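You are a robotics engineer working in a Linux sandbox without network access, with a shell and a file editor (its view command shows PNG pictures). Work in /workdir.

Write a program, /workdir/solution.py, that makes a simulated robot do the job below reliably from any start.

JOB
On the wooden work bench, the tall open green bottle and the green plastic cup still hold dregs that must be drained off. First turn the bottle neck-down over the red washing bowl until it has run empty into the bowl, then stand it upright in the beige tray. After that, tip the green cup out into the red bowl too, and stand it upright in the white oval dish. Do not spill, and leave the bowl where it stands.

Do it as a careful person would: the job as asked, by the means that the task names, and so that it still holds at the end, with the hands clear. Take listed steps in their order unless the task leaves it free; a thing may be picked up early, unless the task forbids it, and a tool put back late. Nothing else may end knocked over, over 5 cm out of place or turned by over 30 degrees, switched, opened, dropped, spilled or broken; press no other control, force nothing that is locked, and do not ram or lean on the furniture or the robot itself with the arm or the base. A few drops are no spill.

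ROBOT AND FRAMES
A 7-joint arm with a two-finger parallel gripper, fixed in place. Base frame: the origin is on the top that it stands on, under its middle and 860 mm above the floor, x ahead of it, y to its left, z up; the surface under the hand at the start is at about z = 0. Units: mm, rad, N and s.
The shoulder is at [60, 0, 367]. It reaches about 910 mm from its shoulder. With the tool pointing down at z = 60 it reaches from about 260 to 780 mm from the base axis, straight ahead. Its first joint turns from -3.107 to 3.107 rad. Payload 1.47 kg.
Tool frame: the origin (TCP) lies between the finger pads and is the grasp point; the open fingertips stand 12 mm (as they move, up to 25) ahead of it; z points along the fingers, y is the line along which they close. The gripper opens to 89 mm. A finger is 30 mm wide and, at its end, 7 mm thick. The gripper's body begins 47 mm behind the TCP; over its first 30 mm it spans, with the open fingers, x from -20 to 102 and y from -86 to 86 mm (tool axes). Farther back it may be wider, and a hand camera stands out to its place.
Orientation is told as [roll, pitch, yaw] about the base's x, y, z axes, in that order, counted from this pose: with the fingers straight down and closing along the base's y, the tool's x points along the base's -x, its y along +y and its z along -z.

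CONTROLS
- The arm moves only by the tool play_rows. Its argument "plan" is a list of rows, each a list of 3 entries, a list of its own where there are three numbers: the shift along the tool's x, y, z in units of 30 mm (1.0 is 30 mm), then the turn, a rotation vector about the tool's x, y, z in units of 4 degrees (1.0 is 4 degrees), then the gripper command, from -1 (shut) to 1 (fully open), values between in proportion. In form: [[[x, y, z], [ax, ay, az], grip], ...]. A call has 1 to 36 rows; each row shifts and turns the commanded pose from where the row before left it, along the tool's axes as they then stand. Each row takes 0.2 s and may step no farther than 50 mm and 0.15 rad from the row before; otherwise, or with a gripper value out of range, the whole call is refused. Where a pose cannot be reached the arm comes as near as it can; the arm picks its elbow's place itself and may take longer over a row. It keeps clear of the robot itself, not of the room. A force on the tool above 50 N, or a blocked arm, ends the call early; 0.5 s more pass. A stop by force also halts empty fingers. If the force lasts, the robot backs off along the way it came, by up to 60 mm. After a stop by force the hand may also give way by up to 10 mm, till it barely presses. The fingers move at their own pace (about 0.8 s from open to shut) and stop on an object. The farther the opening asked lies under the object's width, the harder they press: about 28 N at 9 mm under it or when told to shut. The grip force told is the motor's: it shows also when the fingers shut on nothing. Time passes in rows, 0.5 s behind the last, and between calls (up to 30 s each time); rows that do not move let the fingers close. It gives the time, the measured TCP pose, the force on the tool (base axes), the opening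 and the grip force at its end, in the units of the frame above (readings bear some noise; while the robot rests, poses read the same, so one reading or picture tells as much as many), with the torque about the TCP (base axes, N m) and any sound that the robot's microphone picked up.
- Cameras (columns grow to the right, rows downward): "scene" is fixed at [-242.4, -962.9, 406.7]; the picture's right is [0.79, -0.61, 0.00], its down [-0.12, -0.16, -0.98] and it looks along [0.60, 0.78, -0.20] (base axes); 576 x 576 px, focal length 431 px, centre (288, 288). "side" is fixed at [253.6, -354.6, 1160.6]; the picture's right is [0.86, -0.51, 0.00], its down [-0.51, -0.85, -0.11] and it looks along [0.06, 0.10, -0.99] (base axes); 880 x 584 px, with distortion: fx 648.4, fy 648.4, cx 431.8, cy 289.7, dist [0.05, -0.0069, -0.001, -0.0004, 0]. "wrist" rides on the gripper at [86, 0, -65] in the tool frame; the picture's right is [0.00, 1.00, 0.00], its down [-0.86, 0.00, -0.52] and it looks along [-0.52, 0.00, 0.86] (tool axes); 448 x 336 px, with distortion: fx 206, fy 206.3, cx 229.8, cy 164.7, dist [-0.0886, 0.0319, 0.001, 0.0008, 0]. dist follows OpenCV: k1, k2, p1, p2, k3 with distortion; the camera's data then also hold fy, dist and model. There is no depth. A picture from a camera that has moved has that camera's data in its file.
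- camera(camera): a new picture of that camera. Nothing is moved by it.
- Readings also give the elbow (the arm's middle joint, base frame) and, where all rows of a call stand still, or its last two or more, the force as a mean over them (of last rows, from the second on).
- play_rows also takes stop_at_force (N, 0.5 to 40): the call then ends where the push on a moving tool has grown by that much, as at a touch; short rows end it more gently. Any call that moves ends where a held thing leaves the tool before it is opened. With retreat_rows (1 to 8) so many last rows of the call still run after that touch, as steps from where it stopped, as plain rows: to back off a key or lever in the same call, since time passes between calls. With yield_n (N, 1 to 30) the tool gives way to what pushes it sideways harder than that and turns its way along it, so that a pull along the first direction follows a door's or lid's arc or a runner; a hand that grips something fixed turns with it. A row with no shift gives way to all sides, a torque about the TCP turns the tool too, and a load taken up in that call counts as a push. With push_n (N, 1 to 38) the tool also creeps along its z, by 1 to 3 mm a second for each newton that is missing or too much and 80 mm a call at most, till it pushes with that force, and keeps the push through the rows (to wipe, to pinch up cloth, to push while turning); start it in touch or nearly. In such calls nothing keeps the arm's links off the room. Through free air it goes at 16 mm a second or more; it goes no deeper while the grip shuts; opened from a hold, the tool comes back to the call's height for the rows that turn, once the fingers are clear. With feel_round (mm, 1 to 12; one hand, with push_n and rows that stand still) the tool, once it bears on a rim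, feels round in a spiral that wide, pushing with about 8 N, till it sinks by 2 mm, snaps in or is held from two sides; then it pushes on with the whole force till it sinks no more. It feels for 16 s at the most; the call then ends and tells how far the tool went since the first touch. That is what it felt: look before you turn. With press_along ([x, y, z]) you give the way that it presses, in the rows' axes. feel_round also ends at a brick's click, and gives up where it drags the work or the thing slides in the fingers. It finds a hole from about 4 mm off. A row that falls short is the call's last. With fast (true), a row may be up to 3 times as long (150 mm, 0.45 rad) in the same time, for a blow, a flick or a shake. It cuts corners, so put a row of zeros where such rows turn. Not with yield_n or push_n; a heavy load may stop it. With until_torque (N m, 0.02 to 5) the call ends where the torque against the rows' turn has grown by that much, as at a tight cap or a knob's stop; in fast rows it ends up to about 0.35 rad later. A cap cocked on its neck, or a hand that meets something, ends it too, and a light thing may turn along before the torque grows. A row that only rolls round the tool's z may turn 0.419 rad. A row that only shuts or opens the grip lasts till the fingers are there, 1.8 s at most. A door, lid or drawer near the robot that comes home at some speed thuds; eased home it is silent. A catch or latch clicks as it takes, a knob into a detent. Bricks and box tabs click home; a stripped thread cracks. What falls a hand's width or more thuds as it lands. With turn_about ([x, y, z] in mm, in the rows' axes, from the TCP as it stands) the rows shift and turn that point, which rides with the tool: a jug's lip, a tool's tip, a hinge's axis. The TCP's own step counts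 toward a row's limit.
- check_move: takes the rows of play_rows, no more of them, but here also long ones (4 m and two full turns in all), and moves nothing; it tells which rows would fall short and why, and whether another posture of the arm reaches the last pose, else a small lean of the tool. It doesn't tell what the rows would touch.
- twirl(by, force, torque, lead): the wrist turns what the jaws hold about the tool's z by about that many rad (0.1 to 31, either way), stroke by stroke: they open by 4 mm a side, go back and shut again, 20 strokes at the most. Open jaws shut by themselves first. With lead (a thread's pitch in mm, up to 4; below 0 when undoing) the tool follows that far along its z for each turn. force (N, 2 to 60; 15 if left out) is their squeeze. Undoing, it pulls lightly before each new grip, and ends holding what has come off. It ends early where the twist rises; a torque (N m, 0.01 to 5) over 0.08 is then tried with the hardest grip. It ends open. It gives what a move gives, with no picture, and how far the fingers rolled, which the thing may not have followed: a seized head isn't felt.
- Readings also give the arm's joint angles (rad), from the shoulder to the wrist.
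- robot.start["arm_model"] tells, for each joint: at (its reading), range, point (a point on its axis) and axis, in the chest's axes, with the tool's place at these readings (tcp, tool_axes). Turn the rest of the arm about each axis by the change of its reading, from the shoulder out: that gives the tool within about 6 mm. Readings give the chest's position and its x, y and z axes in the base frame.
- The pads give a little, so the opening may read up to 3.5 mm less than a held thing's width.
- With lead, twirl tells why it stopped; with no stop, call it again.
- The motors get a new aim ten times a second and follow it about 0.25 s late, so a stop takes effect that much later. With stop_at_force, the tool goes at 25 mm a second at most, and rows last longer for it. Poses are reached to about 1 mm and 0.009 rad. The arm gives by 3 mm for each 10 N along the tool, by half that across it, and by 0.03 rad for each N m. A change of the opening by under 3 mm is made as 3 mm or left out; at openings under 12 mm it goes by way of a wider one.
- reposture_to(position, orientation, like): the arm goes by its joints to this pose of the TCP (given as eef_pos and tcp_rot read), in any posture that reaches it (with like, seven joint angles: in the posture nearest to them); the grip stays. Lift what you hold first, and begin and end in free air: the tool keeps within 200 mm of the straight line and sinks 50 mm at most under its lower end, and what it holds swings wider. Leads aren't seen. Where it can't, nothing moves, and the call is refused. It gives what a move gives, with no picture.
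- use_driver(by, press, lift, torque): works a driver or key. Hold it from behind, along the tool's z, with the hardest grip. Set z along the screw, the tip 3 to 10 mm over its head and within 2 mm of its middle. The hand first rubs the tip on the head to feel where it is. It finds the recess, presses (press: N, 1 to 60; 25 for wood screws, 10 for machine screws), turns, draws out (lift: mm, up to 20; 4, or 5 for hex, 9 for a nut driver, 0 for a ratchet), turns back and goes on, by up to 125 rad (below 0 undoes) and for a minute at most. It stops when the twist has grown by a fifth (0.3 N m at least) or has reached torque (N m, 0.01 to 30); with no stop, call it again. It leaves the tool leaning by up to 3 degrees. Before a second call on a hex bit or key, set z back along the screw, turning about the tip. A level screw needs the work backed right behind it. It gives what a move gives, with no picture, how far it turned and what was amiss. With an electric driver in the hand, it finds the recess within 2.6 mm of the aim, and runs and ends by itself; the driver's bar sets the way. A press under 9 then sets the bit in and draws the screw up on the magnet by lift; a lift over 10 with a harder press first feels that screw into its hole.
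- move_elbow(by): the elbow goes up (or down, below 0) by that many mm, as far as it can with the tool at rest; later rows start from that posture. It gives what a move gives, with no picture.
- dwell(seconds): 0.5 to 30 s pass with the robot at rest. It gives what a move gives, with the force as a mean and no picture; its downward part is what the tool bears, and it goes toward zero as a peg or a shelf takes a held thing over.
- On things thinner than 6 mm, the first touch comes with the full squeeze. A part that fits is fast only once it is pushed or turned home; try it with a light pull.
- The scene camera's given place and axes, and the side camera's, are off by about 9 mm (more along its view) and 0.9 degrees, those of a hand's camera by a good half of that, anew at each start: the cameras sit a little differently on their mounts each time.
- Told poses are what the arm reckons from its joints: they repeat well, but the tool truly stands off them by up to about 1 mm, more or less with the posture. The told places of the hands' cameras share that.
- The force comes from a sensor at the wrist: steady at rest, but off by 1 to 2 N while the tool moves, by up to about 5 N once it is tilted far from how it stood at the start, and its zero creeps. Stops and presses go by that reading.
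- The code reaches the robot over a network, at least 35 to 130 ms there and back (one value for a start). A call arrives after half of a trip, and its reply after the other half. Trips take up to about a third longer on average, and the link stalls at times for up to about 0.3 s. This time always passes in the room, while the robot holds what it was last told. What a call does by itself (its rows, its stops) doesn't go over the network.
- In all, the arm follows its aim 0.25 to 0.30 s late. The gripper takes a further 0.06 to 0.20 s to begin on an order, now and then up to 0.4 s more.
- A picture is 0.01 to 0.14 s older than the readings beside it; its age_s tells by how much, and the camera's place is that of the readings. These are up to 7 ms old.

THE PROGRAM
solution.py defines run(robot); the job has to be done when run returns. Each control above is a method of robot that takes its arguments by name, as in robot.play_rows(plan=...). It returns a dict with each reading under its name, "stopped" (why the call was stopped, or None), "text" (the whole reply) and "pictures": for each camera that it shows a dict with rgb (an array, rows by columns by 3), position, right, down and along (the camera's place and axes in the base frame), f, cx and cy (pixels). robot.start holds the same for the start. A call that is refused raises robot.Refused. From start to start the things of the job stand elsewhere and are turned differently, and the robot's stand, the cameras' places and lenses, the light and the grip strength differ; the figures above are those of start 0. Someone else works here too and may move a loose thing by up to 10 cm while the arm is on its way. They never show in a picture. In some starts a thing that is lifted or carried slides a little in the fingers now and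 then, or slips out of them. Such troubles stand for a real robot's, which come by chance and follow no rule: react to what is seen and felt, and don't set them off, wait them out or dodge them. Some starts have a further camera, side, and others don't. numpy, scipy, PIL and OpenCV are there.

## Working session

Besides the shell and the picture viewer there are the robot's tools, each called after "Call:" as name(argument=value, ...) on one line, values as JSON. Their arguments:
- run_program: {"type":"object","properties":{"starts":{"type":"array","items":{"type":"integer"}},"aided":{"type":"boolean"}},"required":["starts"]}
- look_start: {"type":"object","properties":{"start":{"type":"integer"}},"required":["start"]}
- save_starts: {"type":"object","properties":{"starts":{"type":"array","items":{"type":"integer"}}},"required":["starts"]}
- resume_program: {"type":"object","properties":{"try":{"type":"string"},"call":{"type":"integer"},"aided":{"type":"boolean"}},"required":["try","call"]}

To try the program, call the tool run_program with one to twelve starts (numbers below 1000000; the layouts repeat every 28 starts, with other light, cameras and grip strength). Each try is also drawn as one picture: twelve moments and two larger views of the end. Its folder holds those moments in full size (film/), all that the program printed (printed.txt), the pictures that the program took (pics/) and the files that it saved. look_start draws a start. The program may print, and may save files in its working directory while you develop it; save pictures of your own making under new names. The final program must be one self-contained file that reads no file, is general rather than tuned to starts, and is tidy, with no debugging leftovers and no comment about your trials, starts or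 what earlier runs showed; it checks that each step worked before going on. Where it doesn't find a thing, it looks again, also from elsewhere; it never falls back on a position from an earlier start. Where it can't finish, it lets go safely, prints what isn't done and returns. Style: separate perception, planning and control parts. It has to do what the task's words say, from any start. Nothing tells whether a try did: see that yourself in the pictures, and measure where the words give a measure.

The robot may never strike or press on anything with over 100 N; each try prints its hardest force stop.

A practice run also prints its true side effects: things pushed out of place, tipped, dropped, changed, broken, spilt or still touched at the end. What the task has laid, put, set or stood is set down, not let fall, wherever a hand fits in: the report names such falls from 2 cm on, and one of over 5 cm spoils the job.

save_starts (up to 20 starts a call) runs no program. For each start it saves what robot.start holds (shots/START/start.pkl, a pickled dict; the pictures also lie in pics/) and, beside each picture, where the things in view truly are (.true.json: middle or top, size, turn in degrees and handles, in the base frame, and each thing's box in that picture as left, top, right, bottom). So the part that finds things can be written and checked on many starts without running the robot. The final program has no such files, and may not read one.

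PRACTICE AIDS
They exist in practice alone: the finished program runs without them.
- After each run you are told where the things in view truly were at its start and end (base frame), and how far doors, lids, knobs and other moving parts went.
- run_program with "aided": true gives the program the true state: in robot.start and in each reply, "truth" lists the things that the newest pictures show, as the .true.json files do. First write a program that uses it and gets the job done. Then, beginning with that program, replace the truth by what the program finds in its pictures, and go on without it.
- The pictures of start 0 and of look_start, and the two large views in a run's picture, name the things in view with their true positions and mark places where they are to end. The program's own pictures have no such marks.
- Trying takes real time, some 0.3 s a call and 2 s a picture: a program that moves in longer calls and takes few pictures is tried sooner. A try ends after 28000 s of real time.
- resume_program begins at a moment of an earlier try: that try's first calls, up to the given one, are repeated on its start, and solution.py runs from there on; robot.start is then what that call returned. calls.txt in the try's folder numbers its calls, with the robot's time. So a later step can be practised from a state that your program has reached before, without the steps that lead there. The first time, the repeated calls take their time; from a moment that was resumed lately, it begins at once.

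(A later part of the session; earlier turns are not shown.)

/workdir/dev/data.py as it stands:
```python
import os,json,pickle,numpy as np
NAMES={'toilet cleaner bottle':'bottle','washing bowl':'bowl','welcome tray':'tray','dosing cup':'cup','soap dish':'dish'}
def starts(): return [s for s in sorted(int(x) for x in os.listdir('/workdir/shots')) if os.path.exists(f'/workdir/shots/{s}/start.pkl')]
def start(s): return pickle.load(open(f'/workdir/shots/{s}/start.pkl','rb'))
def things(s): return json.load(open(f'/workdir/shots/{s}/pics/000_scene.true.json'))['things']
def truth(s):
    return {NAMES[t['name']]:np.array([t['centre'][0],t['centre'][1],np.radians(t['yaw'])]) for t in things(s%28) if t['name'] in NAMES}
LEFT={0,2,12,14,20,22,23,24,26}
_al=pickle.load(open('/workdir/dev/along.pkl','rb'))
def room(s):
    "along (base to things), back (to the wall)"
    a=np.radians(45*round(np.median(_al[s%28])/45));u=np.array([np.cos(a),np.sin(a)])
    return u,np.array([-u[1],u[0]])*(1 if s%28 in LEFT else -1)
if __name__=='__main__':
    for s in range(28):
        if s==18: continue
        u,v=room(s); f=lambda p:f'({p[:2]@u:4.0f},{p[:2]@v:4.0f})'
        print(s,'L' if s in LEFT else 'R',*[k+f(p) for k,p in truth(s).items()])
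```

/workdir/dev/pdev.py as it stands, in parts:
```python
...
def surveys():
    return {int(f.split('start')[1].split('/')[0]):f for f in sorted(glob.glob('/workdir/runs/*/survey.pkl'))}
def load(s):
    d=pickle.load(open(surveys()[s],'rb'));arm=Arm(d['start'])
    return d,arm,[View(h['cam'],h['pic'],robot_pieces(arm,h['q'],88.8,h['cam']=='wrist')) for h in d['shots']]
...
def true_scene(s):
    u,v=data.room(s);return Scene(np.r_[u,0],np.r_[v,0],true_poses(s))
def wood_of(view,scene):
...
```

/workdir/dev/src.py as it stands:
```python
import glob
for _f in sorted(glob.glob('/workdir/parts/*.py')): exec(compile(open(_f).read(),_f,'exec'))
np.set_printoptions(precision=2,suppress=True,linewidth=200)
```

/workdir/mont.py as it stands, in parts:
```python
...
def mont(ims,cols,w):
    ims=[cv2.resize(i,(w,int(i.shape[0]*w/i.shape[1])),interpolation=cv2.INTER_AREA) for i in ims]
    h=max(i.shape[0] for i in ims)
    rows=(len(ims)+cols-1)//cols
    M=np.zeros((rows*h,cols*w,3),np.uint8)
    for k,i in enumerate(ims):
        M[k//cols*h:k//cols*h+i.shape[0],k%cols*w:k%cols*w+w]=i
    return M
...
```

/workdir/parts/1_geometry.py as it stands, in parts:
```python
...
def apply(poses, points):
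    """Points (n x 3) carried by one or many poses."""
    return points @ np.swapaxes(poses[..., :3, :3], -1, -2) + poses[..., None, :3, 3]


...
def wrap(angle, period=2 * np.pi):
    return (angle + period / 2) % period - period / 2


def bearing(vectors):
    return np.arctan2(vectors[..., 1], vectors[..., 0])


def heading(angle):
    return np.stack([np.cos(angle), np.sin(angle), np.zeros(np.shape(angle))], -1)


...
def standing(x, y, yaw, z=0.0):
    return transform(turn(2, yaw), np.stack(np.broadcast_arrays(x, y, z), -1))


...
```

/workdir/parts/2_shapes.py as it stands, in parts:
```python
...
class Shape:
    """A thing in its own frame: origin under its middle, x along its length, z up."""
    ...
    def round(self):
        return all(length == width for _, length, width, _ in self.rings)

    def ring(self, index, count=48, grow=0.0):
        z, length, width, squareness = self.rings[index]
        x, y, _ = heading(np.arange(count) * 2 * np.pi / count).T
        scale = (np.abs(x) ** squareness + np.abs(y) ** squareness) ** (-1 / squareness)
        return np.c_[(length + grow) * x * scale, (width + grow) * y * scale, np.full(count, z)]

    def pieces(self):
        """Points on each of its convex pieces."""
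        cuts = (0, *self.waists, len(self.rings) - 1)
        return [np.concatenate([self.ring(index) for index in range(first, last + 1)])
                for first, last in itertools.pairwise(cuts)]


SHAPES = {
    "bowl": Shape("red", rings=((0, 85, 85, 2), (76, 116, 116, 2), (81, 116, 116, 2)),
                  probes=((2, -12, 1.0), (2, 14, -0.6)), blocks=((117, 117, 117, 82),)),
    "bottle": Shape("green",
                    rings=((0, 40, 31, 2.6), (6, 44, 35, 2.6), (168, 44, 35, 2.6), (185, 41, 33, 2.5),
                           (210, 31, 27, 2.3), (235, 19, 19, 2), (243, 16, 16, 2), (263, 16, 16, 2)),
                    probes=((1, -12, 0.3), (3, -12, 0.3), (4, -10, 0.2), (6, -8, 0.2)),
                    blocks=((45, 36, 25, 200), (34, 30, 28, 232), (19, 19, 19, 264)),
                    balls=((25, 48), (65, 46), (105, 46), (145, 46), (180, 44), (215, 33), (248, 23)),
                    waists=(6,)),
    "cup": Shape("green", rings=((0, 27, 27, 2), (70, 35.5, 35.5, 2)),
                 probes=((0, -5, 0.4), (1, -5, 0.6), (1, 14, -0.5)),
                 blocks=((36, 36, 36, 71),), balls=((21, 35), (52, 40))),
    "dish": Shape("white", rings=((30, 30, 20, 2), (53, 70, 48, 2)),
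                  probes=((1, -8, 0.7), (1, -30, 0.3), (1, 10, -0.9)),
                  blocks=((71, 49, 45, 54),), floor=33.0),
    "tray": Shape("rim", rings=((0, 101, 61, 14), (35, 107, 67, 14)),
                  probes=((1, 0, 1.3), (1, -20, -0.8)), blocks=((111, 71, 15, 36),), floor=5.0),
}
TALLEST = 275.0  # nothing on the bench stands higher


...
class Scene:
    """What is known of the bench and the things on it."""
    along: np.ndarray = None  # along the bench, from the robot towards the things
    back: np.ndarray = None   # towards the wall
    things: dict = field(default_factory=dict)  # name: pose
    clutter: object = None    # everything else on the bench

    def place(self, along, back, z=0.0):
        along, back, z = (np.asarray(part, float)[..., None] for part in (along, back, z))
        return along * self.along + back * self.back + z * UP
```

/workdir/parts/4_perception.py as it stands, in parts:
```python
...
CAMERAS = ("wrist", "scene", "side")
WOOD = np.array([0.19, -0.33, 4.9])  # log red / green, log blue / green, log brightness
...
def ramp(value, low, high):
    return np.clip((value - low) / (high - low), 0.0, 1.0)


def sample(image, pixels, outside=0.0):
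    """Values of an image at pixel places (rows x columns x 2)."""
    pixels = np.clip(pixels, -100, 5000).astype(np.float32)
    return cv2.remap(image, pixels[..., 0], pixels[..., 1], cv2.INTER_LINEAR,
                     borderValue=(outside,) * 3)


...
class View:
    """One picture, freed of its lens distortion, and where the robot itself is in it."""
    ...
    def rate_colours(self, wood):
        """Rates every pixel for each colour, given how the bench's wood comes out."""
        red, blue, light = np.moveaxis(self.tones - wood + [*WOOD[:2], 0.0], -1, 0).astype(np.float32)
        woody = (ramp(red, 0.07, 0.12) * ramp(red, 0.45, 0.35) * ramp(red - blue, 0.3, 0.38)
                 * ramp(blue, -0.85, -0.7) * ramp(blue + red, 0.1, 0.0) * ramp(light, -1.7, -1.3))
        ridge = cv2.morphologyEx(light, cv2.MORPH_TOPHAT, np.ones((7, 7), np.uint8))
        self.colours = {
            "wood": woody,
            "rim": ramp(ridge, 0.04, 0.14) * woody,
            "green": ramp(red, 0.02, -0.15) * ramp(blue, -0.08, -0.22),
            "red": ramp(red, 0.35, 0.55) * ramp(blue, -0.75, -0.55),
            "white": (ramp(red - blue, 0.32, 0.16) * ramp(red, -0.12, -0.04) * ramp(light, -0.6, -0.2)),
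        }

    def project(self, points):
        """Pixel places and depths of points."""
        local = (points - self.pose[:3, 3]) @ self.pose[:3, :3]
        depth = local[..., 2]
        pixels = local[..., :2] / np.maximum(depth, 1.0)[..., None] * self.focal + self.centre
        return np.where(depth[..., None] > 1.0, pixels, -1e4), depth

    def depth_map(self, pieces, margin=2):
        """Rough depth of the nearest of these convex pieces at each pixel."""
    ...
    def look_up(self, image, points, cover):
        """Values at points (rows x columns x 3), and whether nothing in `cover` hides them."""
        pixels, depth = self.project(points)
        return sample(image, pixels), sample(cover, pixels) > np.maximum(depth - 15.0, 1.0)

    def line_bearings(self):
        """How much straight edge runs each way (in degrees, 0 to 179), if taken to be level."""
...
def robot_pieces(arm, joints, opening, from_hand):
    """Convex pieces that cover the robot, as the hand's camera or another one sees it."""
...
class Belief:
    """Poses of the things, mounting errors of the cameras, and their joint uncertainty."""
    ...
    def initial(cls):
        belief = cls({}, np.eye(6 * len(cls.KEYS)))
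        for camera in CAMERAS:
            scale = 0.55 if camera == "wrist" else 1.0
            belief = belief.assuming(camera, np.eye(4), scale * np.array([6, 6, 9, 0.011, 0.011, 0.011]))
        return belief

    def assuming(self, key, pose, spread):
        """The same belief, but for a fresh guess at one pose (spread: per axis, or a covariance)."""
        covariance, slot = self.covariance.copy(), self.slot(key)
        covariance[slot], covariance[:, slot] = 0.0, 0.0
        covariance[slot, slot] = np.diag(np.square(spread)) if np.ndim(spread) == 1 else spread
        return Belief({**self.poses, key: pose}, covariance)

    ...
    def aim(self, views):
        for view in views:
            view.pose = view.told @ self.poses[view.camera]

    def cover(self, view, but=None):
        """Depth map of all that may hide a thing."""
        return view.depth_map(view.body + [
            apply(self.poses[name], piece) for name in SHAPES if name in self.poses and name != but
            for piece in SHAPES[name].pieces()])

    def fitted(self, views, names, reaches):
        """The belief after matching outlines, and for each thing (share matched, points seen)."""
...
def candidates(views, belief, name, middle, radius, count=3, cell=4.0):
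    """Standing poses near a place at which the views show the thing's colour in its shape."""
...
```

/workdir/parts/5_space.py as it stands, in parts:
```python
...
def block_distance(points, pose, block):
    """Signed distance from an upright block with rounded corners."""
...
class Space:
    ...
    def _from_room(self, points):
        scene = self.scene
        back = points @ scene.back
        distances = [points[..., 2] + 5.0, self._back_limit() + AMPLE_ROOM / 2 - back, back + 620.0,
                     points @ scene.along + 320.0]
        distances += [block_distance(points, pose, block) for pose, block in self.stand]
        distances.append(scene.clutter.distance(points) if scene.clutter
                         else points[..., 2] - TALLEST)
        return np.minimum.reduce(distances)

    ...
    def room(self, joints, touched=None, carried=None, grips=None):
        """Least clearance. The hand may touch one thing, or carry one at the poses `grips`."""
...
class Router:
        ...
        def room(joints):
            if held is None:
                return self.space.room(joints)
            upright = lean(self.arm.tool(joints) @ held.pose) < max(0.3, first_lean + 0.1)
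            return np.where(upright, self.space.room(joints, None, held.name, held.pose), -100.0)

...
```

```bash
cd /workdir; python - <<'E'
s=open('parts/2_shapes.py').read()
a=s.index('SHAPES = {');b=s.index('TALLEST')
s=s[:a]+'''SHAPES = {
    "bowl": Shape("red", rings=((0, 81.5, 81.5, 2), (79, 116, 116, 2)),
                  probes=((1, -12, 1.0), (1, 14, -0.6)), blocks=((117, 117, 117, 82),)),
    "bottle": Shape("green",
                    rings=((0, 40, 31, 2.7), (5, 43, 34, 2.7), (165, 43, 34, 2.7),
                           (180, 37.5, 29, 2.7), (200, 27.5, 23.3, 2.4), (218, 18.7, 18.2, 2.1),
                           (227, 14.5, 14.5, 2), (245, 14.5, 14.5, 2)),
                    probes=((1, -12, 0.3), (3, -10, 0.3), (4, -9, 0.2), (6, -6, 0.2)),
                    blocks=((44, 35, 26, 185), (35, 28, 24, 215), (19, 19, 19, 264)),
                    balls=((25, 48), (65, 46), (105, 46), (145, 46), (175, 42), (210, 30), (243, 22)),
                    waists=(6,)),
    "cup": Shape("green", rings=((0, 27.1, 27.1, 2), (71, 33.1, 33.1, 2)),
                 probes=((0, -5, 0.4), (1, -4, 0.6), (1, 14, -0.5)),
                 blocks=((35, 35, 35, 71),), balls=((21, 35), (52, 39))),
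    "dish": Shape("white", rings=((30, 30, 20, 2), (51, 70.4, 50.8, 2)),
                  probes=((1, -8, 0.7), (1, -30, 0.3), (1, 10, -0.9)),
                  blocks=((71, 51, 48, 54),), floor=33.0),
    "tray": Shape("rim", rings=((0, 104, 64, 14), (35, 110.7, 70.8, 14)),
                  probes=((1, 0, 1.3), (1, -20, -0.8)), blocks=((114, 74, 15, 36),), floor=5.0),
}
'''+s[b:]
open('parts/2_shapes.py','w').write(s)
E
cat >> parts/4_perception.py <<'E'


class Clutter:
    """All else that stands on the bench: what is left after carving out each clear line of sight."""

    CELL = 7.0
    LOW = np.array([-350.0, -350.0, 0.0])

    def __init__(self, views, belief, scene):
        self.axes = np.array([scene.along, scene.back, UP])
        along, back = np.meshgrid(np.arange(self.LOW[0], 1250, self.CELL),
                                  np.arange(self.LOW[1], 560, self.CELL), indexing="ij")
        ground = scene.place(along, back, 3.0)
        belief.aim(views)
        sights = [self._sight(view, belief) for view in views]
        unknown = ~self._free(sights, ground, 0.0)
        wooden = ~unknown[(along[:, 0] > 150) & (along[:, 0] < 900)]
        front = back[0, np.argmax(wooden.mean(0) > 0.5)]
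        unknown &= back > front + 20.0
        for name, pose in scene.things.items():
            unknown &= block_distance(ground, pose, SHAPES[name].blocks[0]) > 12.0
        unknown &= ~((ground[..., :2] > PLATE[0, :2] - 15) & (ground[..., :2] < PLATE[1, :2] + 15)).all(-1)
        levels = np.arange(3.0, 430.0, self.CELL)
        solid = np.zeros(unknown.shape + levels.shape, bool)
        columns = ground[unknown][:, None] + (levels[:, None] - 3.0) * UP
        free = np.concatenate([self._free(sights, part, 0.5 * self.CELL)
                               for part in np.array_split(columns, 4)])
        solid[unknown] = np.logical_and.accumulate(~free & (levels < TALLEST), axis=1)
        self.heights = solid.sum(-1) * self.CELL
        self.field = (self.CELL * ndimage.distance_transform_edt(~solid)).astype(np.float32)

    @staticmethod
    def _sight(view, belief):
        """For each pixel, how deep it lies in wood or in a known thing, and how far off that is."""
        clear = cv2.medianBlur(view.colours["wood"], 3) > 0.5
        depths = np.full(clear.shape, 1e5, np.float32)
        for name, shape in SHAPES.items():
            if name in belief.poses and shape.colour != "rim":
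                own = view.depth_map([apply(belief.poses[name], piece) for piece in shape.pieces()], 1)
                shown = cv2.dilate(view.colours[shape.colour], np.ones((4, 4), np.uint8)) > 0.5
                shown &= (own < 1e5) & ~clear
                clear, depths = clear | shown, np.where(shown, own, depths)
        clear &= view.depth_map(view.body, 0) > 250.0
        return view, cv2.distanceTransform(clear.astype(np.uint8), cv2.DIST_L2, 5), depths

    @staticmethod
    def _free(sights, points, radius):
        free = np.zeros(points.shape[:-1], bool)
        for view, inside, depths in sights:
            pixels, depth = view.project(points)
            needed = 1.5 + radius * view.focal[0] / np.maximum(depth, 1.0)
            free |= (sample(inside, pixels) > needed) & (depth < sample(depths, pixels))
        return free

    def distance(self, points):
        cells = ((points @ self.axes.T - self.LOW) / self.CELL + 0.5).astype(int)
        cells = np.clip(cells, 0, np.array(self.field.shape) - 1)
        near = self.field[cells[..., 0], cells[..., 1], cells[..., 2]] - 0.5 * self.CELL
        return np.maximum(near, points[..., 2] - TALLEST)


class Observer:
    """Keeps the scene up to date from pictures."""

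    STANDING = np.array([25.0, 25.0, 0.7, 0.002, 0.002, 0.5])
    GOOD_MATCH = 0.55
    FEWEST_POINTS = 25

    def __init__(self, arm):
        self.arm, self.scene, self.belief = arm, Scene(), Belief.initial()
        self.wood = dict.fromkeys(CAMERAS, WOOD)

    def view(self, camera, picture, joints, opening):
        view = View(camera, picture, robot_pieces(self.arm, joints, opening, camera == "wrist"))
        if self.scene.back is not None:
            self._balance(view)
        return view

    def _tones(self, view, backs):
        """Tones of the bench's level in a strip."""
        points = self.scene.place(*np.meshgrid(np.arange(100.0, 950.0, 8.0), backs))
        tones, visible = view.look_up(view.tones, points, view.depth_map(view.body))
        return tones[visible]

    def _balance(self, view, backs=np.arange(-50.0, 200.0, 8.0)):
        """Takes the bench's wood as the measure of the camera's colours."""
        tones = self._tones(view, backs)
        tones = tones[(np.abs(tones[:, :2] - WOOD[:2] - [0.04, -0.1]) < [0.18, 0.3]).all(1)]
        if len(tones) > 150:
            self.wood[view.camera] = np.median(tones, 0)
        view.rate_colours(self.wood[view.camera])

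    def find_bench(self, views):
        """The bench runs as most straight edges do, towards the bowl, and its wood lies to the wall."""
        if not self.locate("bowl", views, np.array([200.0, 0.0, 0.0]), 900.0):
            return False
        counts = sum(view.line_bearings() for view in views)
        first = np.radians(np.argmax(counts[:90] + counts[90:]))
        ways = heading(first + np.arange(4) * np.pi / 2)
        self.scene.along = ways[np.argmax(ways @ self.scene.things["bowl"][:3, 3])]
        self.scene.back = np.cross(UP, self.scene.along)
        shares = np.zeros((2, 2))
        for view in views:
            self._balance(view, np.arange(-50.0, 51.0, 5.0))
            for row, side in zip(shares, (1, -1)):
                tones = self._tones(view, side * np.arange(140.0, 300.0, 8.0))
                row += (np.abs(tones - self.wood[view.camera])[:, :2] < [0.05, 0.07]).all(1).sum(), len(tones)
        self.shares = shares
        if np.argmax(shares[:, 0] / (shares[:, 1] + 200)):
            self.scene.back = -self.scene.back
        for view in views:
            self._balance(view)
        return True

    def _adopt(self, belief):
        self.belief = belief
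        self.scene.things = {name: belief.poses[name] for name in SHAPES if name in belief.poses}

    def locate(self, name, views, middle, radius, spread=STANDING):
        """Seeks a thing afresh within a radius of a place."""
        best, most = None, 0.0
        for guess in candidates(views, self.belief, name, middle, radius):
            for yaw in np.arange(4 if name == "bottle" else 1) * np.pi / 4:
                belief = self.belief.assuming(name, guess @ standing(0, 0, yaw), spread)
                belief, matches = belief.fitted(views, [name], (25.0, 12.0, 6.0, 4.0))
                share, count = matches[name]
                if share > self.GOOD_MATCH and count >= self.FEWEST_POINTS and share ** 3 * count > most:
                    best, most = belief, share ** 3 * count
            if most and name == "bottle":
                break
        if best:
            self._adopt(best)
        return best is not None

    def survey(self, views):
        """Finds all the things, and maps the rest. Tells which were not found."""
        self._adopt(Belief.initial())
        for name in SHAPES:
            self.locate(name, views, self.scene.place(520.0, 80.0), 560.0)
        belief = Belief.initial()
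        for name, pose in self.scene.things.items():
            belief = belief.assuming(name, pose, self.STANDING)
        belief, self.matches = belief.fitted(views, list(self.scene.things), (25.0, 12.0, 6.0, 4.0))
        self._adopt(belief)
        self.scene.clutter = Clutter(views, self.belief, self.scene)
        return [name for name in SHAPES if name not in self.scene.things]
E
cat > dev/t.py <<'E'
from pdev import *
for side in (1,0):
  bad=[];mar=[]
  for s in data.starts():
    st=data.start(s);arm=Arm(st);o=Observer(arm);q=np.array(st['joint angles'])
    V=[o.view(c,p,q,88.8) for c,p in st['pictures'].items() if side or c!='side']
    ok=o.find_bench(V);u,v=data.room(s)
    if not ok: bad.append((s,'nobowl'));continue
    if o.scene.along[:2]@u<.999 or o.scene.back[:2]@v<.999: bad.append((s,o.scene.along[:2]@u,o.scene.back[:2]@v))
    r=np.sort(o.shares[:,0]/(o.shares[:,1]+200));mar.append((round(r[0]/r[1],2),s))
  print(bad,sorted(mar)[-8:])
E
cd dev; time python t.py
```

```text
[] [(np.float64(0.48), 8), (np.float64(0.49), 67), (np.float64(0.51), 29), (np.float64(0.56), 14), (np.float64(0.58), 42), (np.float64(0.61), 17), (np.float64(0.63), 28), (np.float64(0.9), 0)]
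[(0, np.float64(0.9998476951563913), np.float64(-0.9998476951563913)), (17, np.float64(0.9998476951563913), np.float64(-0.9998476951563913)), (28, np.float64(1.0), np.float64(-1.0)), (30, 'nobowl'), (44, 'nobowl'), (67, np.float64(1.0), np.float64(-1.0))] [(np.float64(0.65), 17), (np.float64(0.65), 24), (np.float64(0.68), 33), (np.float64(0.73), 14), (np.float64(0.75), 28), (np.float64(0.78), 32), (np.float64(0.8), 67), (np.float64(0.84), 42)]
real	0m31.608s
user	0m32.672s
sys	0m0.528s
```

```bash
cd /workdir; python - <<'E'
s=open('parts/4_perception.py').read()
a=s.index('    def find_bench');b=s.index('    def _adopt')
s=s[:a]+'''    def find_bench(self, views):
        """The bench runs as most straight edges do, and from the robot towards the bowl."""
        counts = sum(view.line_bearings() for view in views)
        ways = np.argmax(counts[:90] + counts[90:]) + 90 * np.arange(4)
        if self.locate("bowl", views, np.array([200.0, 0.0, 0.0]), 900.0):
            merit = heading(np.radians(ways)) @ self.scene.things["bowl"][:3, 3]
        else:
            merit = counts[ways % 180] * np.cos(np.radians(ways))
        self.scene.along = heading(np.radians(ways[np.argmax(merit)]))
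        self.scene.back = np.cross(UP, self.scene.along)

    def find_wall(self, views):
        """The robot stands near the bench's front edge, so the wood goes on towards the wall."""
        wooden, seen = np.zeros(2), np.full(2, 200.0)
        for view in views:
            self._balance(view, np.arange(-50.0, 51.0, 5.0))
            for index, side in enumerate((1, -1)):
                tones = self._tones(view, side * np.arange(130.0, 240.0, 8.0)) - self.wood[view.camera]
                weight = 1.0 if view.camera == "scene" else 4.0
                wooden[index] += weight * (np.abs(tones[:, 0] - tones[:, 1]) < 0.09).sum()
                seen[index] += weight * len(tones)
        self.shares = wooden / seen
        if np.argmax(wooden / seen):
            self.scene.back = -self.scene.back
        self.scene.wall_known = True
        for view in views:
            self._balance(view)

'''+s[b:]
s=s.replace('if self.scene.back is not None:','if self.scene.wall_known:')
open('parts/4_perception.py','w').write(s)
s=open('parts/2_shapes.py').read()
s=s.replace('''    things: dict = field''','''    wall_known: bool = False  # if not, the wall may lie on either side
    things: dict = field''')
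open('parts/2_shapes.py','w').write(s)
s=open('parts/5_space.py').read()
s=s.replace('''        back = points @ scene.back
''','''        back = points @ scene.back if scene.wall_known else np.abs(points @ scene.back)
''').replace('''points @ scene.along + 320.0]''','''points @ scene.along + 320.0, 1020.0 - points[..., 2]]''')
open('parts/5_space.py','w').write(s)
E
sed -i 's/Scene(np.r_\[u,0\],np.r_\[v,0\],true_poses(s))/Scene(np.r_[u,0],np.r_[v,0],True,true_poses(s))/' dev/pdev.py
cat > dev/t.py <<'E'
from pdev import *
bad=[]
for s in data.starts():
    st=data.start(s);arm=Arm(st);o=Observer(arm);q=np.array(st['joint angles'])
    V=[o.view(c,p,q,88.8) for c,p in st['pictures'].items() if c!='side']
    o.find_bench(V);u,v=data.room(s)
    if o.scene.along[:2]@u<.999: bad.append((s,o.scene.along[:2]@u))
print(bad)
ims=[]
for s in surveys():
  for side in (0,1):
    d,arm,V=load(s);o=Observer(arm);V=[v for v in V[:7] if side or v.camera!='side'];n=3+side
    t=time.time();o.find_bench(V[:n]);o.find_wall(V[:n]);u,v=data.room(s);t1=time.time()
    miss=o.survey(V);T=data.truth(s)
    print(s,side,(o.scene.back[:2]@v).round(2),o.shares,miss,f'{t1-t:.1f} {time.time()-t1:.1f}',*[f"{n} {p[0,3]-T[n][0]:.1f},{p[1,3]-T[n][1]:.1f}"+('' if SHAPES[n].round else f",{np.degrees(wrap(bearing(p[:,0])-T[n][2],np.pi)):.0f}")+f" ({o.matches[n][0]:.2f})" for n,p in o.scene.things.items()])
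    if not side:
        h=o.scene.clutter.heights;im=cv2.applyColorMap((h/280*255).astype(np.uint8),cv2.COLORMAP_TURBO);im[h==0]=0
        im=cv2.resize(im.transpose(1,0,2)[::-1],None,fx=3,fy=3,interpolation=cv2.INTER_NEAREST)
        for n,p in o.scene.things.items():
            r=apply(p,SHAPES[n].ring(1))@o.scene.clutter.axes.T;r=(r-Clutter.LOW)/7*3+1;r[:,1]=im.shape[0]-r[:,1];cv2.polylines(im,[r[:,:2].astype(np.int32)],True,(255,255,255))
        cv2.putText(im,str(s),(5,370),0,.8,(255,255,255),2);ims.append(im[:,60:])
cv2.imwrite('/workdir/v/a.png',mont(ims[:9],3,620))
E
cd dev; time python t.py
```

```text
[]
1 0 1.0 [0.09 0.67] [] 0.2 1.9 bowl 1.3,0.9 (0.95) bottle 1.0,0.7,-0 (0.84) cup 0.3,1.6 (0.87) dish 0.6,1.0,-1 (0.94) tray 0.3,1.0,-1 (0.98)
1 1 1.0 [0.1  0.68] [] 0.3 2.1 bowl 1.4,0.9 (0.96) bottle 0.7,0.8,-1 (0.85) cup 0.5,1.6 (0.86) dish 0.6,1.1,-1 (0.95) tray 0.4,1.0,-1 (0.98)
11 0 1.0 [0.14 0.54] [] 0.2 1.9 bowl 0.7,0.9 (0.96) bottle 1.8,2.4,2 (0.84) cup 1.3,1.0 (0.88) dish 1.4,1.7,-0 (0.96) tray 1.6,2.5,0 (0.96)
11 1 1.0 [0.07 0.61] [] 0.3 2.1 bowl 0.7,1.3 (0.97) bottle 1.3,2.5,2 (0.87) cup 1.2,1.2 (0.86) dish 1.1,1.4,-0 (0.97) tray 1.0,2.2,0 (0.97)
12 0 1.0 [0.67 0.14] [] 0.2 1.9 bowl -1.1,1.3 (0.93) bottle 0.0,1.6,1 (0.71) cup -0.6,0.7 (0.86) dish -0.6,0.6,0 (0.95) tray -1.4,0.7,-0 (0.95)
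12 1 1.0 [0.72 0.09] [] 0.3 2.2 bowl -1.0,1.0 (0.96) bottle 0.6,1.0,2 (0.72) cup -0.7,0.8 (0.88) dish -0.7,0.6,0 (0.95) tray -1.4,0.8,-0 (0.96)
17 0 1.0 [0.43 0.48] [] 0.2 1.9 bowl -1.7,0.1 (0.98) bottle -2.5,0.7,-1 (0.67) cup -1.0,1.1 (0.79) dish -1.8,0.3,1 (0.96) tray -1.5,1.1,1 (0.95)
17 1 1.0 [0.27 0.54] [] 0.3 2.1 bowl -1.7,0.1 (0.98) bottle -2.6,0.5,-3 (0.70) cup -0.9,1.0 (0.81) dish -1.8,0.5,1 (0.97) tray -1.7,1.0,0 (0.96)
20 0 1.0 [0.63 0.16] [] 0.2 2.0 bowl -0.2,1.0 (0.82) bottle -0.2,-0.6,3 (0.68) cup -0.3,-0.4 (0.73) dish -0.8,-0.3,-0 (0.75) tray -0.9,-0.9,0 (0.96)
20 1 1.0 [0.68 0.08] [] 0.3 2.1 bowl -0.3,0.9 (0.85) bottle -0.1,-0.4,1 (0.72) cup -0.5,-0.3 (0.78) dish -0.9,-0.3,-0 (0.80) tray -0.9,-0.8,0 (0.97)
25 0 1.0 [0.1  0.65] [] 0.2 1.9 bowl -1.3,0.7 (0.96) bottle -1.5,1.7,-3 (0.83) cup -1.7,1.7 (0.91) dish -1.8,2.2,-0 (0.95) tray -1.8,1.7,1 (0.88)
25 1 1.0 [0.09 0.71] [] 0.3 2.1 bowl -1.3,0.7 (0.94) bottle -1.5,1.7,-2 (0.82) cup -2.0,1.8 (0.91) dish -1.6,2.4,0 (0.97) tray -1.3,1.7,0 (0.90)
34 0 1.0 [0.09 0.62] [] 0.2 1.9 bowl 0.2,1.6 (0.98) bottle 0.8,2.2,-1 (0.74) cup 0.9,2.7 (0.86) dish 1.1,1.9,-1 (0.97) tray -0.1,2.8,0 (0.96)
34 1 1.0 [0.09 0.59] [] 0.3 2.2 bowl 0.3,1.5 (0.99) bottle 0.9,2.2,-0 (0.72) cup 1.0,3.3 (0.85) dish 1.1,1.9,-1 (0.98) tray 0.1,2.2,0 (0.97)
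42 0 1.0 [0.64 0.28] [] 0.2 2.0 bowl -0.8,1.9 (0.94) bottle -0.8,1.4,1 (0.89) cup -0.7,1.0 (0.84) dish -0.6,1.0,0 (1.00) tray -1.1,0.6,0 (0.94)
42 1 1.0 [0.69 0.3 ] [] 0.3 2.1 bowl -0.8,1.9 (0.95) bottle -0.7,1.2,1 (0.91) cup -0.5,1.1 (0.84) dish -0.6,1.0,0 (1.00) tray -1.1,0.8,0 (0.96)
49 0 1.0 [0.1  0.62] [] 0.2 1.9 bowl 2.5,-0.3 (0.96) bottle 2.3,-0.5,1 (0.80) cup 1.2,0.5 (0.83) dish 1.3,0.6,0 (0.96) tray 1.5,0.3,0 (0.85)
49 1 1.0 [0.08 0.63] [] 0.3 2.1 bowl 2.4,-0.3 (0.97) bottle 2.4,-0.5,0 (0.78) cup 1.1,0.6 (0.84) dish 1.6,0.5,-0 (0.97) tray 1.9,0.1,0 (0.87)
7 0 1.0 [0.09 0.62] [] 0.2 1.8 bowl -0.9,-1.7 (0.91) bottle -2.3,-1.4,-0 (0.82) cup -2.1,-1.4 (0.80) dish -1.1,-1.6,-1 (0.97) tray -1.9,-1.1,-0 (0.92)
7 1 1.0 [0.06 0.68] [] 0.3 2.0 bowl -0.9,-1.7 (0.92) bottle -2.5,-1.6,1 (0.84) cup -2.1,-1.5 (0.80) dish -1.0,-1.6,-1 (0.98) tray -1.8,-1.1,-0 (0.93)
real	0m56.175s
user	0m57.008s
sys	0m1.499s
```

View /workdir/v/a.png

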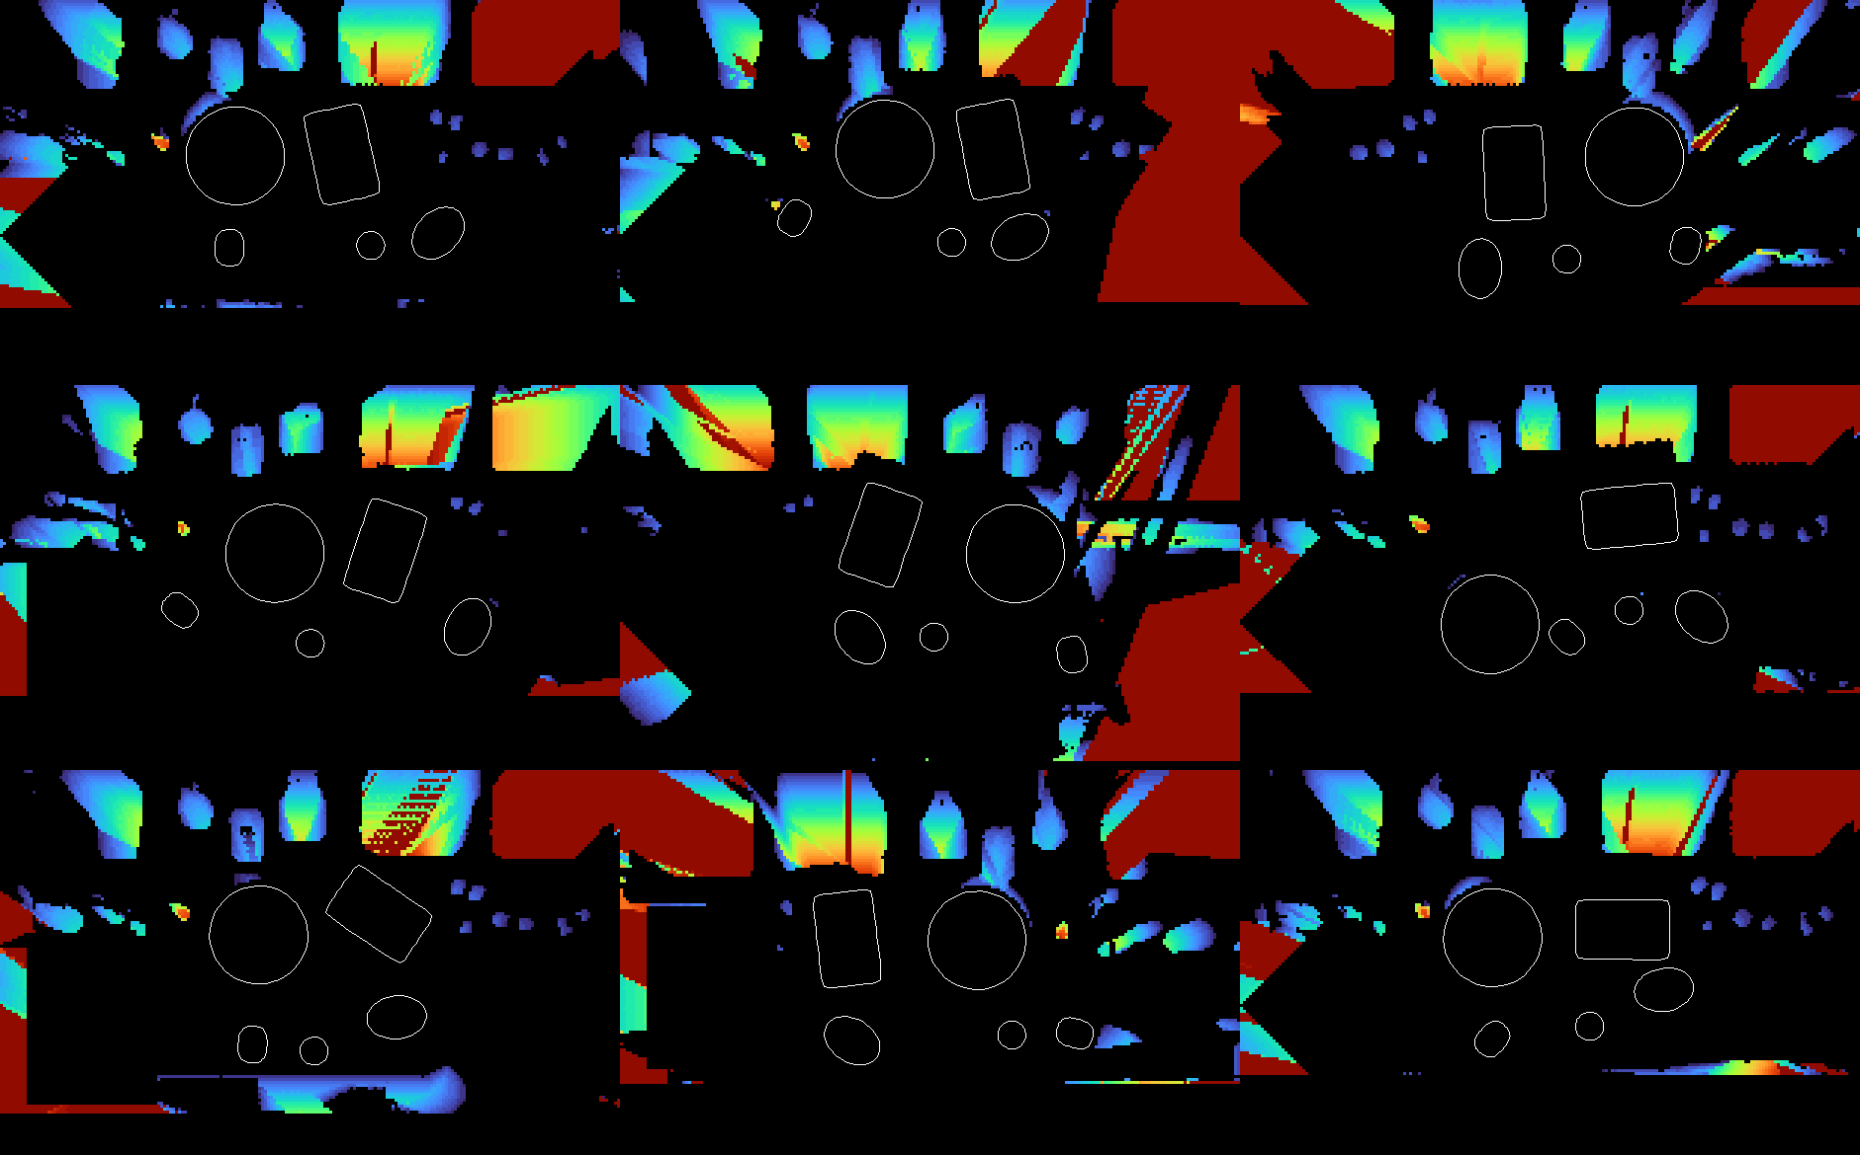

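```bash
cd /workdir; python - <<'E'
s=open('parts/4_perception.py').read()
a=s.index('class Clutter');b=s.index('    @staticmethod\n    def _free')
s=s[:a]+'''class Clutter:
    """All else that stands on the bench: what is left after carving out each clear line of sight."""

    CELL = 7.0
    LOW = np.array([-350.0, -350.0, 0.0])
    LEVELS = np.arange(3.0, 430.0, CELL)

    def __init__(self, views, belief, scene):
        self.axes = np.array([scene.along, scene.back, UP])
        along, back = np.meshgrid(np.arange(self.LOW[0], 1250, self.CELL),
                                  np.arange(self.LOW[1], 560, self.CELL), indexing="ij")
        self.ground = scene.place(along, back, self.LEVELS[0])
        belief.aim(views)
        wooden, seen = 0.0, 1.0
        for view in views:
            wood, visible = view.look_up(view.colours["wood"], self.ground[70:180], belief.cover(view))
            wooden, seen = wooden + (wood * visible).sum(0), seen + visible.sum(0)
        self.front = back[0][(back[0] < -30) & (wooden / seen < 0.55)].max(initial=self.LOW[1])
        unknown = back > self.front + 25.0
        for name, pose in scene.things.items():
            unknown &= block_distance(self.ground, pose, SHAPES[name].blocks[0]) > 12.0
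        flat = self.ground[..., :2]
        unknown &= ((flat < PLATE[0, :2] - 25) | (flat > PLATE[1, :2] + 25)).any(-1)
        self.solid = unknown[..., None] & (self.LEVELS < TALLEST)
        self.carve(views, belief)

    def carve(self, views, belief):
        belief.aim(views)
        sights = [self._sight(view, belief) for view in views]
        self.solid[self._free(sights, self.ground, 0.0)] = False
        left = self.solid[..., 0].copy()
        columns = self.ground[left][:, None] + (self.LEVELS[self.LEVELS < TALLEST, None] - 3.0) * UP
        free = np.concatenate([self._free(sights, part, 0.5 * self.CELL)
                               for part in np.array_split(columns, 4)])
        self.solid[left, :free.shape[1]] &= np.logical_and.accumulate(~free, axis=1)
        self.field = (self.CELL * ndimage.distance_transform_edt(~self.solid)).astype(np.float32)

    @staticmethod
    def _sight(view, belief):
        """For each pixel, how deep it lies in wood or in a known thing, and how far off that is."""
        clear = cv2.medianBlur(view.colours["wood"], 3) > 0.5
        depths = np.full(clear.shape, 1e5, np.float32)
        for name, shape in SHAPES.items():
            if name in belief.poses and shape.colour != "rim":
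                own = view.depth_map([apply(belief.poses[name], piece) for piece in shape.pieces()], 1)
                colour = view.colours[shape.colour] + (name == "bottle") * view.colours["white"]
                shown = (cv2.dilate(colour, np.ones((5, 5), np.uint8)) > 0.5) & (own < 1e5) & ~clear
                clear, depths = clear | shown, np.where(shown, own, depths)
        clear &= view.depth_map(view.body, 0) > 250.0
        return view, cv2.distanceTransform(clear.astype(np.uint8), cv2.DIST_L2, 5), depths

'''+s[b:]
s=s.replace("ramp(red - blue, 0.3, 0.38)","ramp(red - blue, 0.35, 0.43)")
open('parts/4_perception.py','w').write(s)
E
cat > dev/t.py <<'E'
from pdev import *
ims=[];C={}
for s in surveys():
    d,arm,V=load(s);o=Observer(arm);V=[v for v in V[:7] if v.camera!='side'];n=3
    o.find_bench(V[:n]);o.find_wall(V[:n]);miss=o.survey(V);print(s,o.scene.clutter.front,miss,[round(m[0],2) for m in o.matches.values()])
    h=o.scene.clutter.solid.sum(-1)*7;C[s%28]=(o.scene.clutter.axes,h)
    im=cv2.applyColorMap((h/280*255).astype(np.uint8),cv2.COLORMAP_TURBO);im[h==0]=0
    im=cv2.resize(im.transpose(1,0,2)[::-1],None,fx=2,fy=2,interpolation=cv2.INTER_NEAREST)
    for n,p in o.scene.things.items():
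        r=apply(p,SHAPES[n].ring(1))@o.scene.clutter.axes.T;r=(r-Clutter.LOW)/7*2+1;r[:,1]=im.shape[0]-r[:,1];cv2.polylines(im,[r[:,:2].astype(np.int32)],True,(255,255,255))
    cv2.putText(im,str(s),(50,250),0,.8,(255,255,255),2);ims.append(im[:,40:])
pickle.dump(C,open('heights.pkl','wb'))
cv2.imwrite('/workdir/v/a.png',mont(ims[:9],3,418))
import collections
print(collections.Counter((t['name'],tuple(t.get('size',()))) for s in range(28) if s!=18 for t in data.things(s)).most_common(25))
E
cd dev; python t.py
```

```text
1 -140.0 [] [np.float64(0.95), np.float64(0.84), np.float64(0.88), np.float64(0.94), np.float64(0.92)]
11 -133.0 [] [np.float64(0.95), np.float64(0.85), np.float64(0.86), np.float64(0.96), np.float64(0.94)]
12 -140.0 [] [np.float64(0.94), np.float64(0.71), np.float64(0.86), np.float64(0.95), np.float64(0.67)]
17 -133.0 [] [np.float64(0.98), np.float64(0.67), np.float64(0.79), np.float64(0.96), np.float64(0.87)]
20 -182.0 [] [np.float64(0.81), np.float64(0.69), np.float64(0.74), np.float64(0.76), np.float64(0.93)]
25 -133.0 [] [np.float64(0.96), np.float64(0.83), np.float64(0.93), np.float64(0.96), np.float64(0.74)]
34 -140.0 [] [np.float64(0.98), np.float64(0.74), np.float64(0.88), np.float64(0.97), np.float64(0.91)]
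42 -182.0 [] [np.float64(0.94), np.float64(0.89), np.float64(0.83), np.float64(1.0), np.float64(0.77)]
49 -140.0 [] [np.float64(0.97), np.float64(0.8), np.float64(0.83), np.float64(0.96), np.float64(0.71)]
7 -126.0 [] [np.float64(0.91), np.float64(0.82), np.float64(0.8), np.float64(0.97), np.float64(0.8)]
[(('guest shower gel bottle', (27.0, 25.0, 77.0)), 30), (('guest shampoo bottle', (27.0, 25.0, 77.0)), 28), (('toilet cleaner bottle', (88.0, 70.0, 263.0)), 27), (('washing bowl', (232.0, 232.0, 81.0)), 27), (('welcome tray', (220.0, 140.0, 35.0)), 27), (('dosing cup', (72.0, 68.0, 70.0)), 27), (('soap dish', (140.0, 96.0, 53.0)), 27), (('guest shampoo cap', (21.0, 21.0, 14.0)), 23), (('guest shower gel cap', (21.0, 21.0, 14.0)), 19), (('guest conditioner bottle', (27.0, 25.0, 77.0)), 13), (('white toothbrush head', (15.0, 18.0, 73.0)), 12), (('electric toothbrush on button', ()), 9), (('electric toothbrush', (29.0, 29.0, 172.0)), 7), (('guest conditioner cap', (21.0, 21.0, 14.0)), 5), (('tape drawer', ()), 3), (('washer seals drawer', ()), 3), (('ultraviolet steriliser start button', ()), 3), (('nipples drawer', ()), 3), (('hose washer', (24.0, 24.0, 4.0)), 3), (('thread tape reel', (29.0, 29.0, 13.0)), 3), (('brass nipple', (27.0, 23.0, 28.0)), 3), (('mat suckers drawer', ()), 2), (('battery tester test button', ()), 2), (('guest body lotion bottle', (27.0, 25.0, 77.0)), 1), (('shower aerators drawer', ()), 1)]
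```

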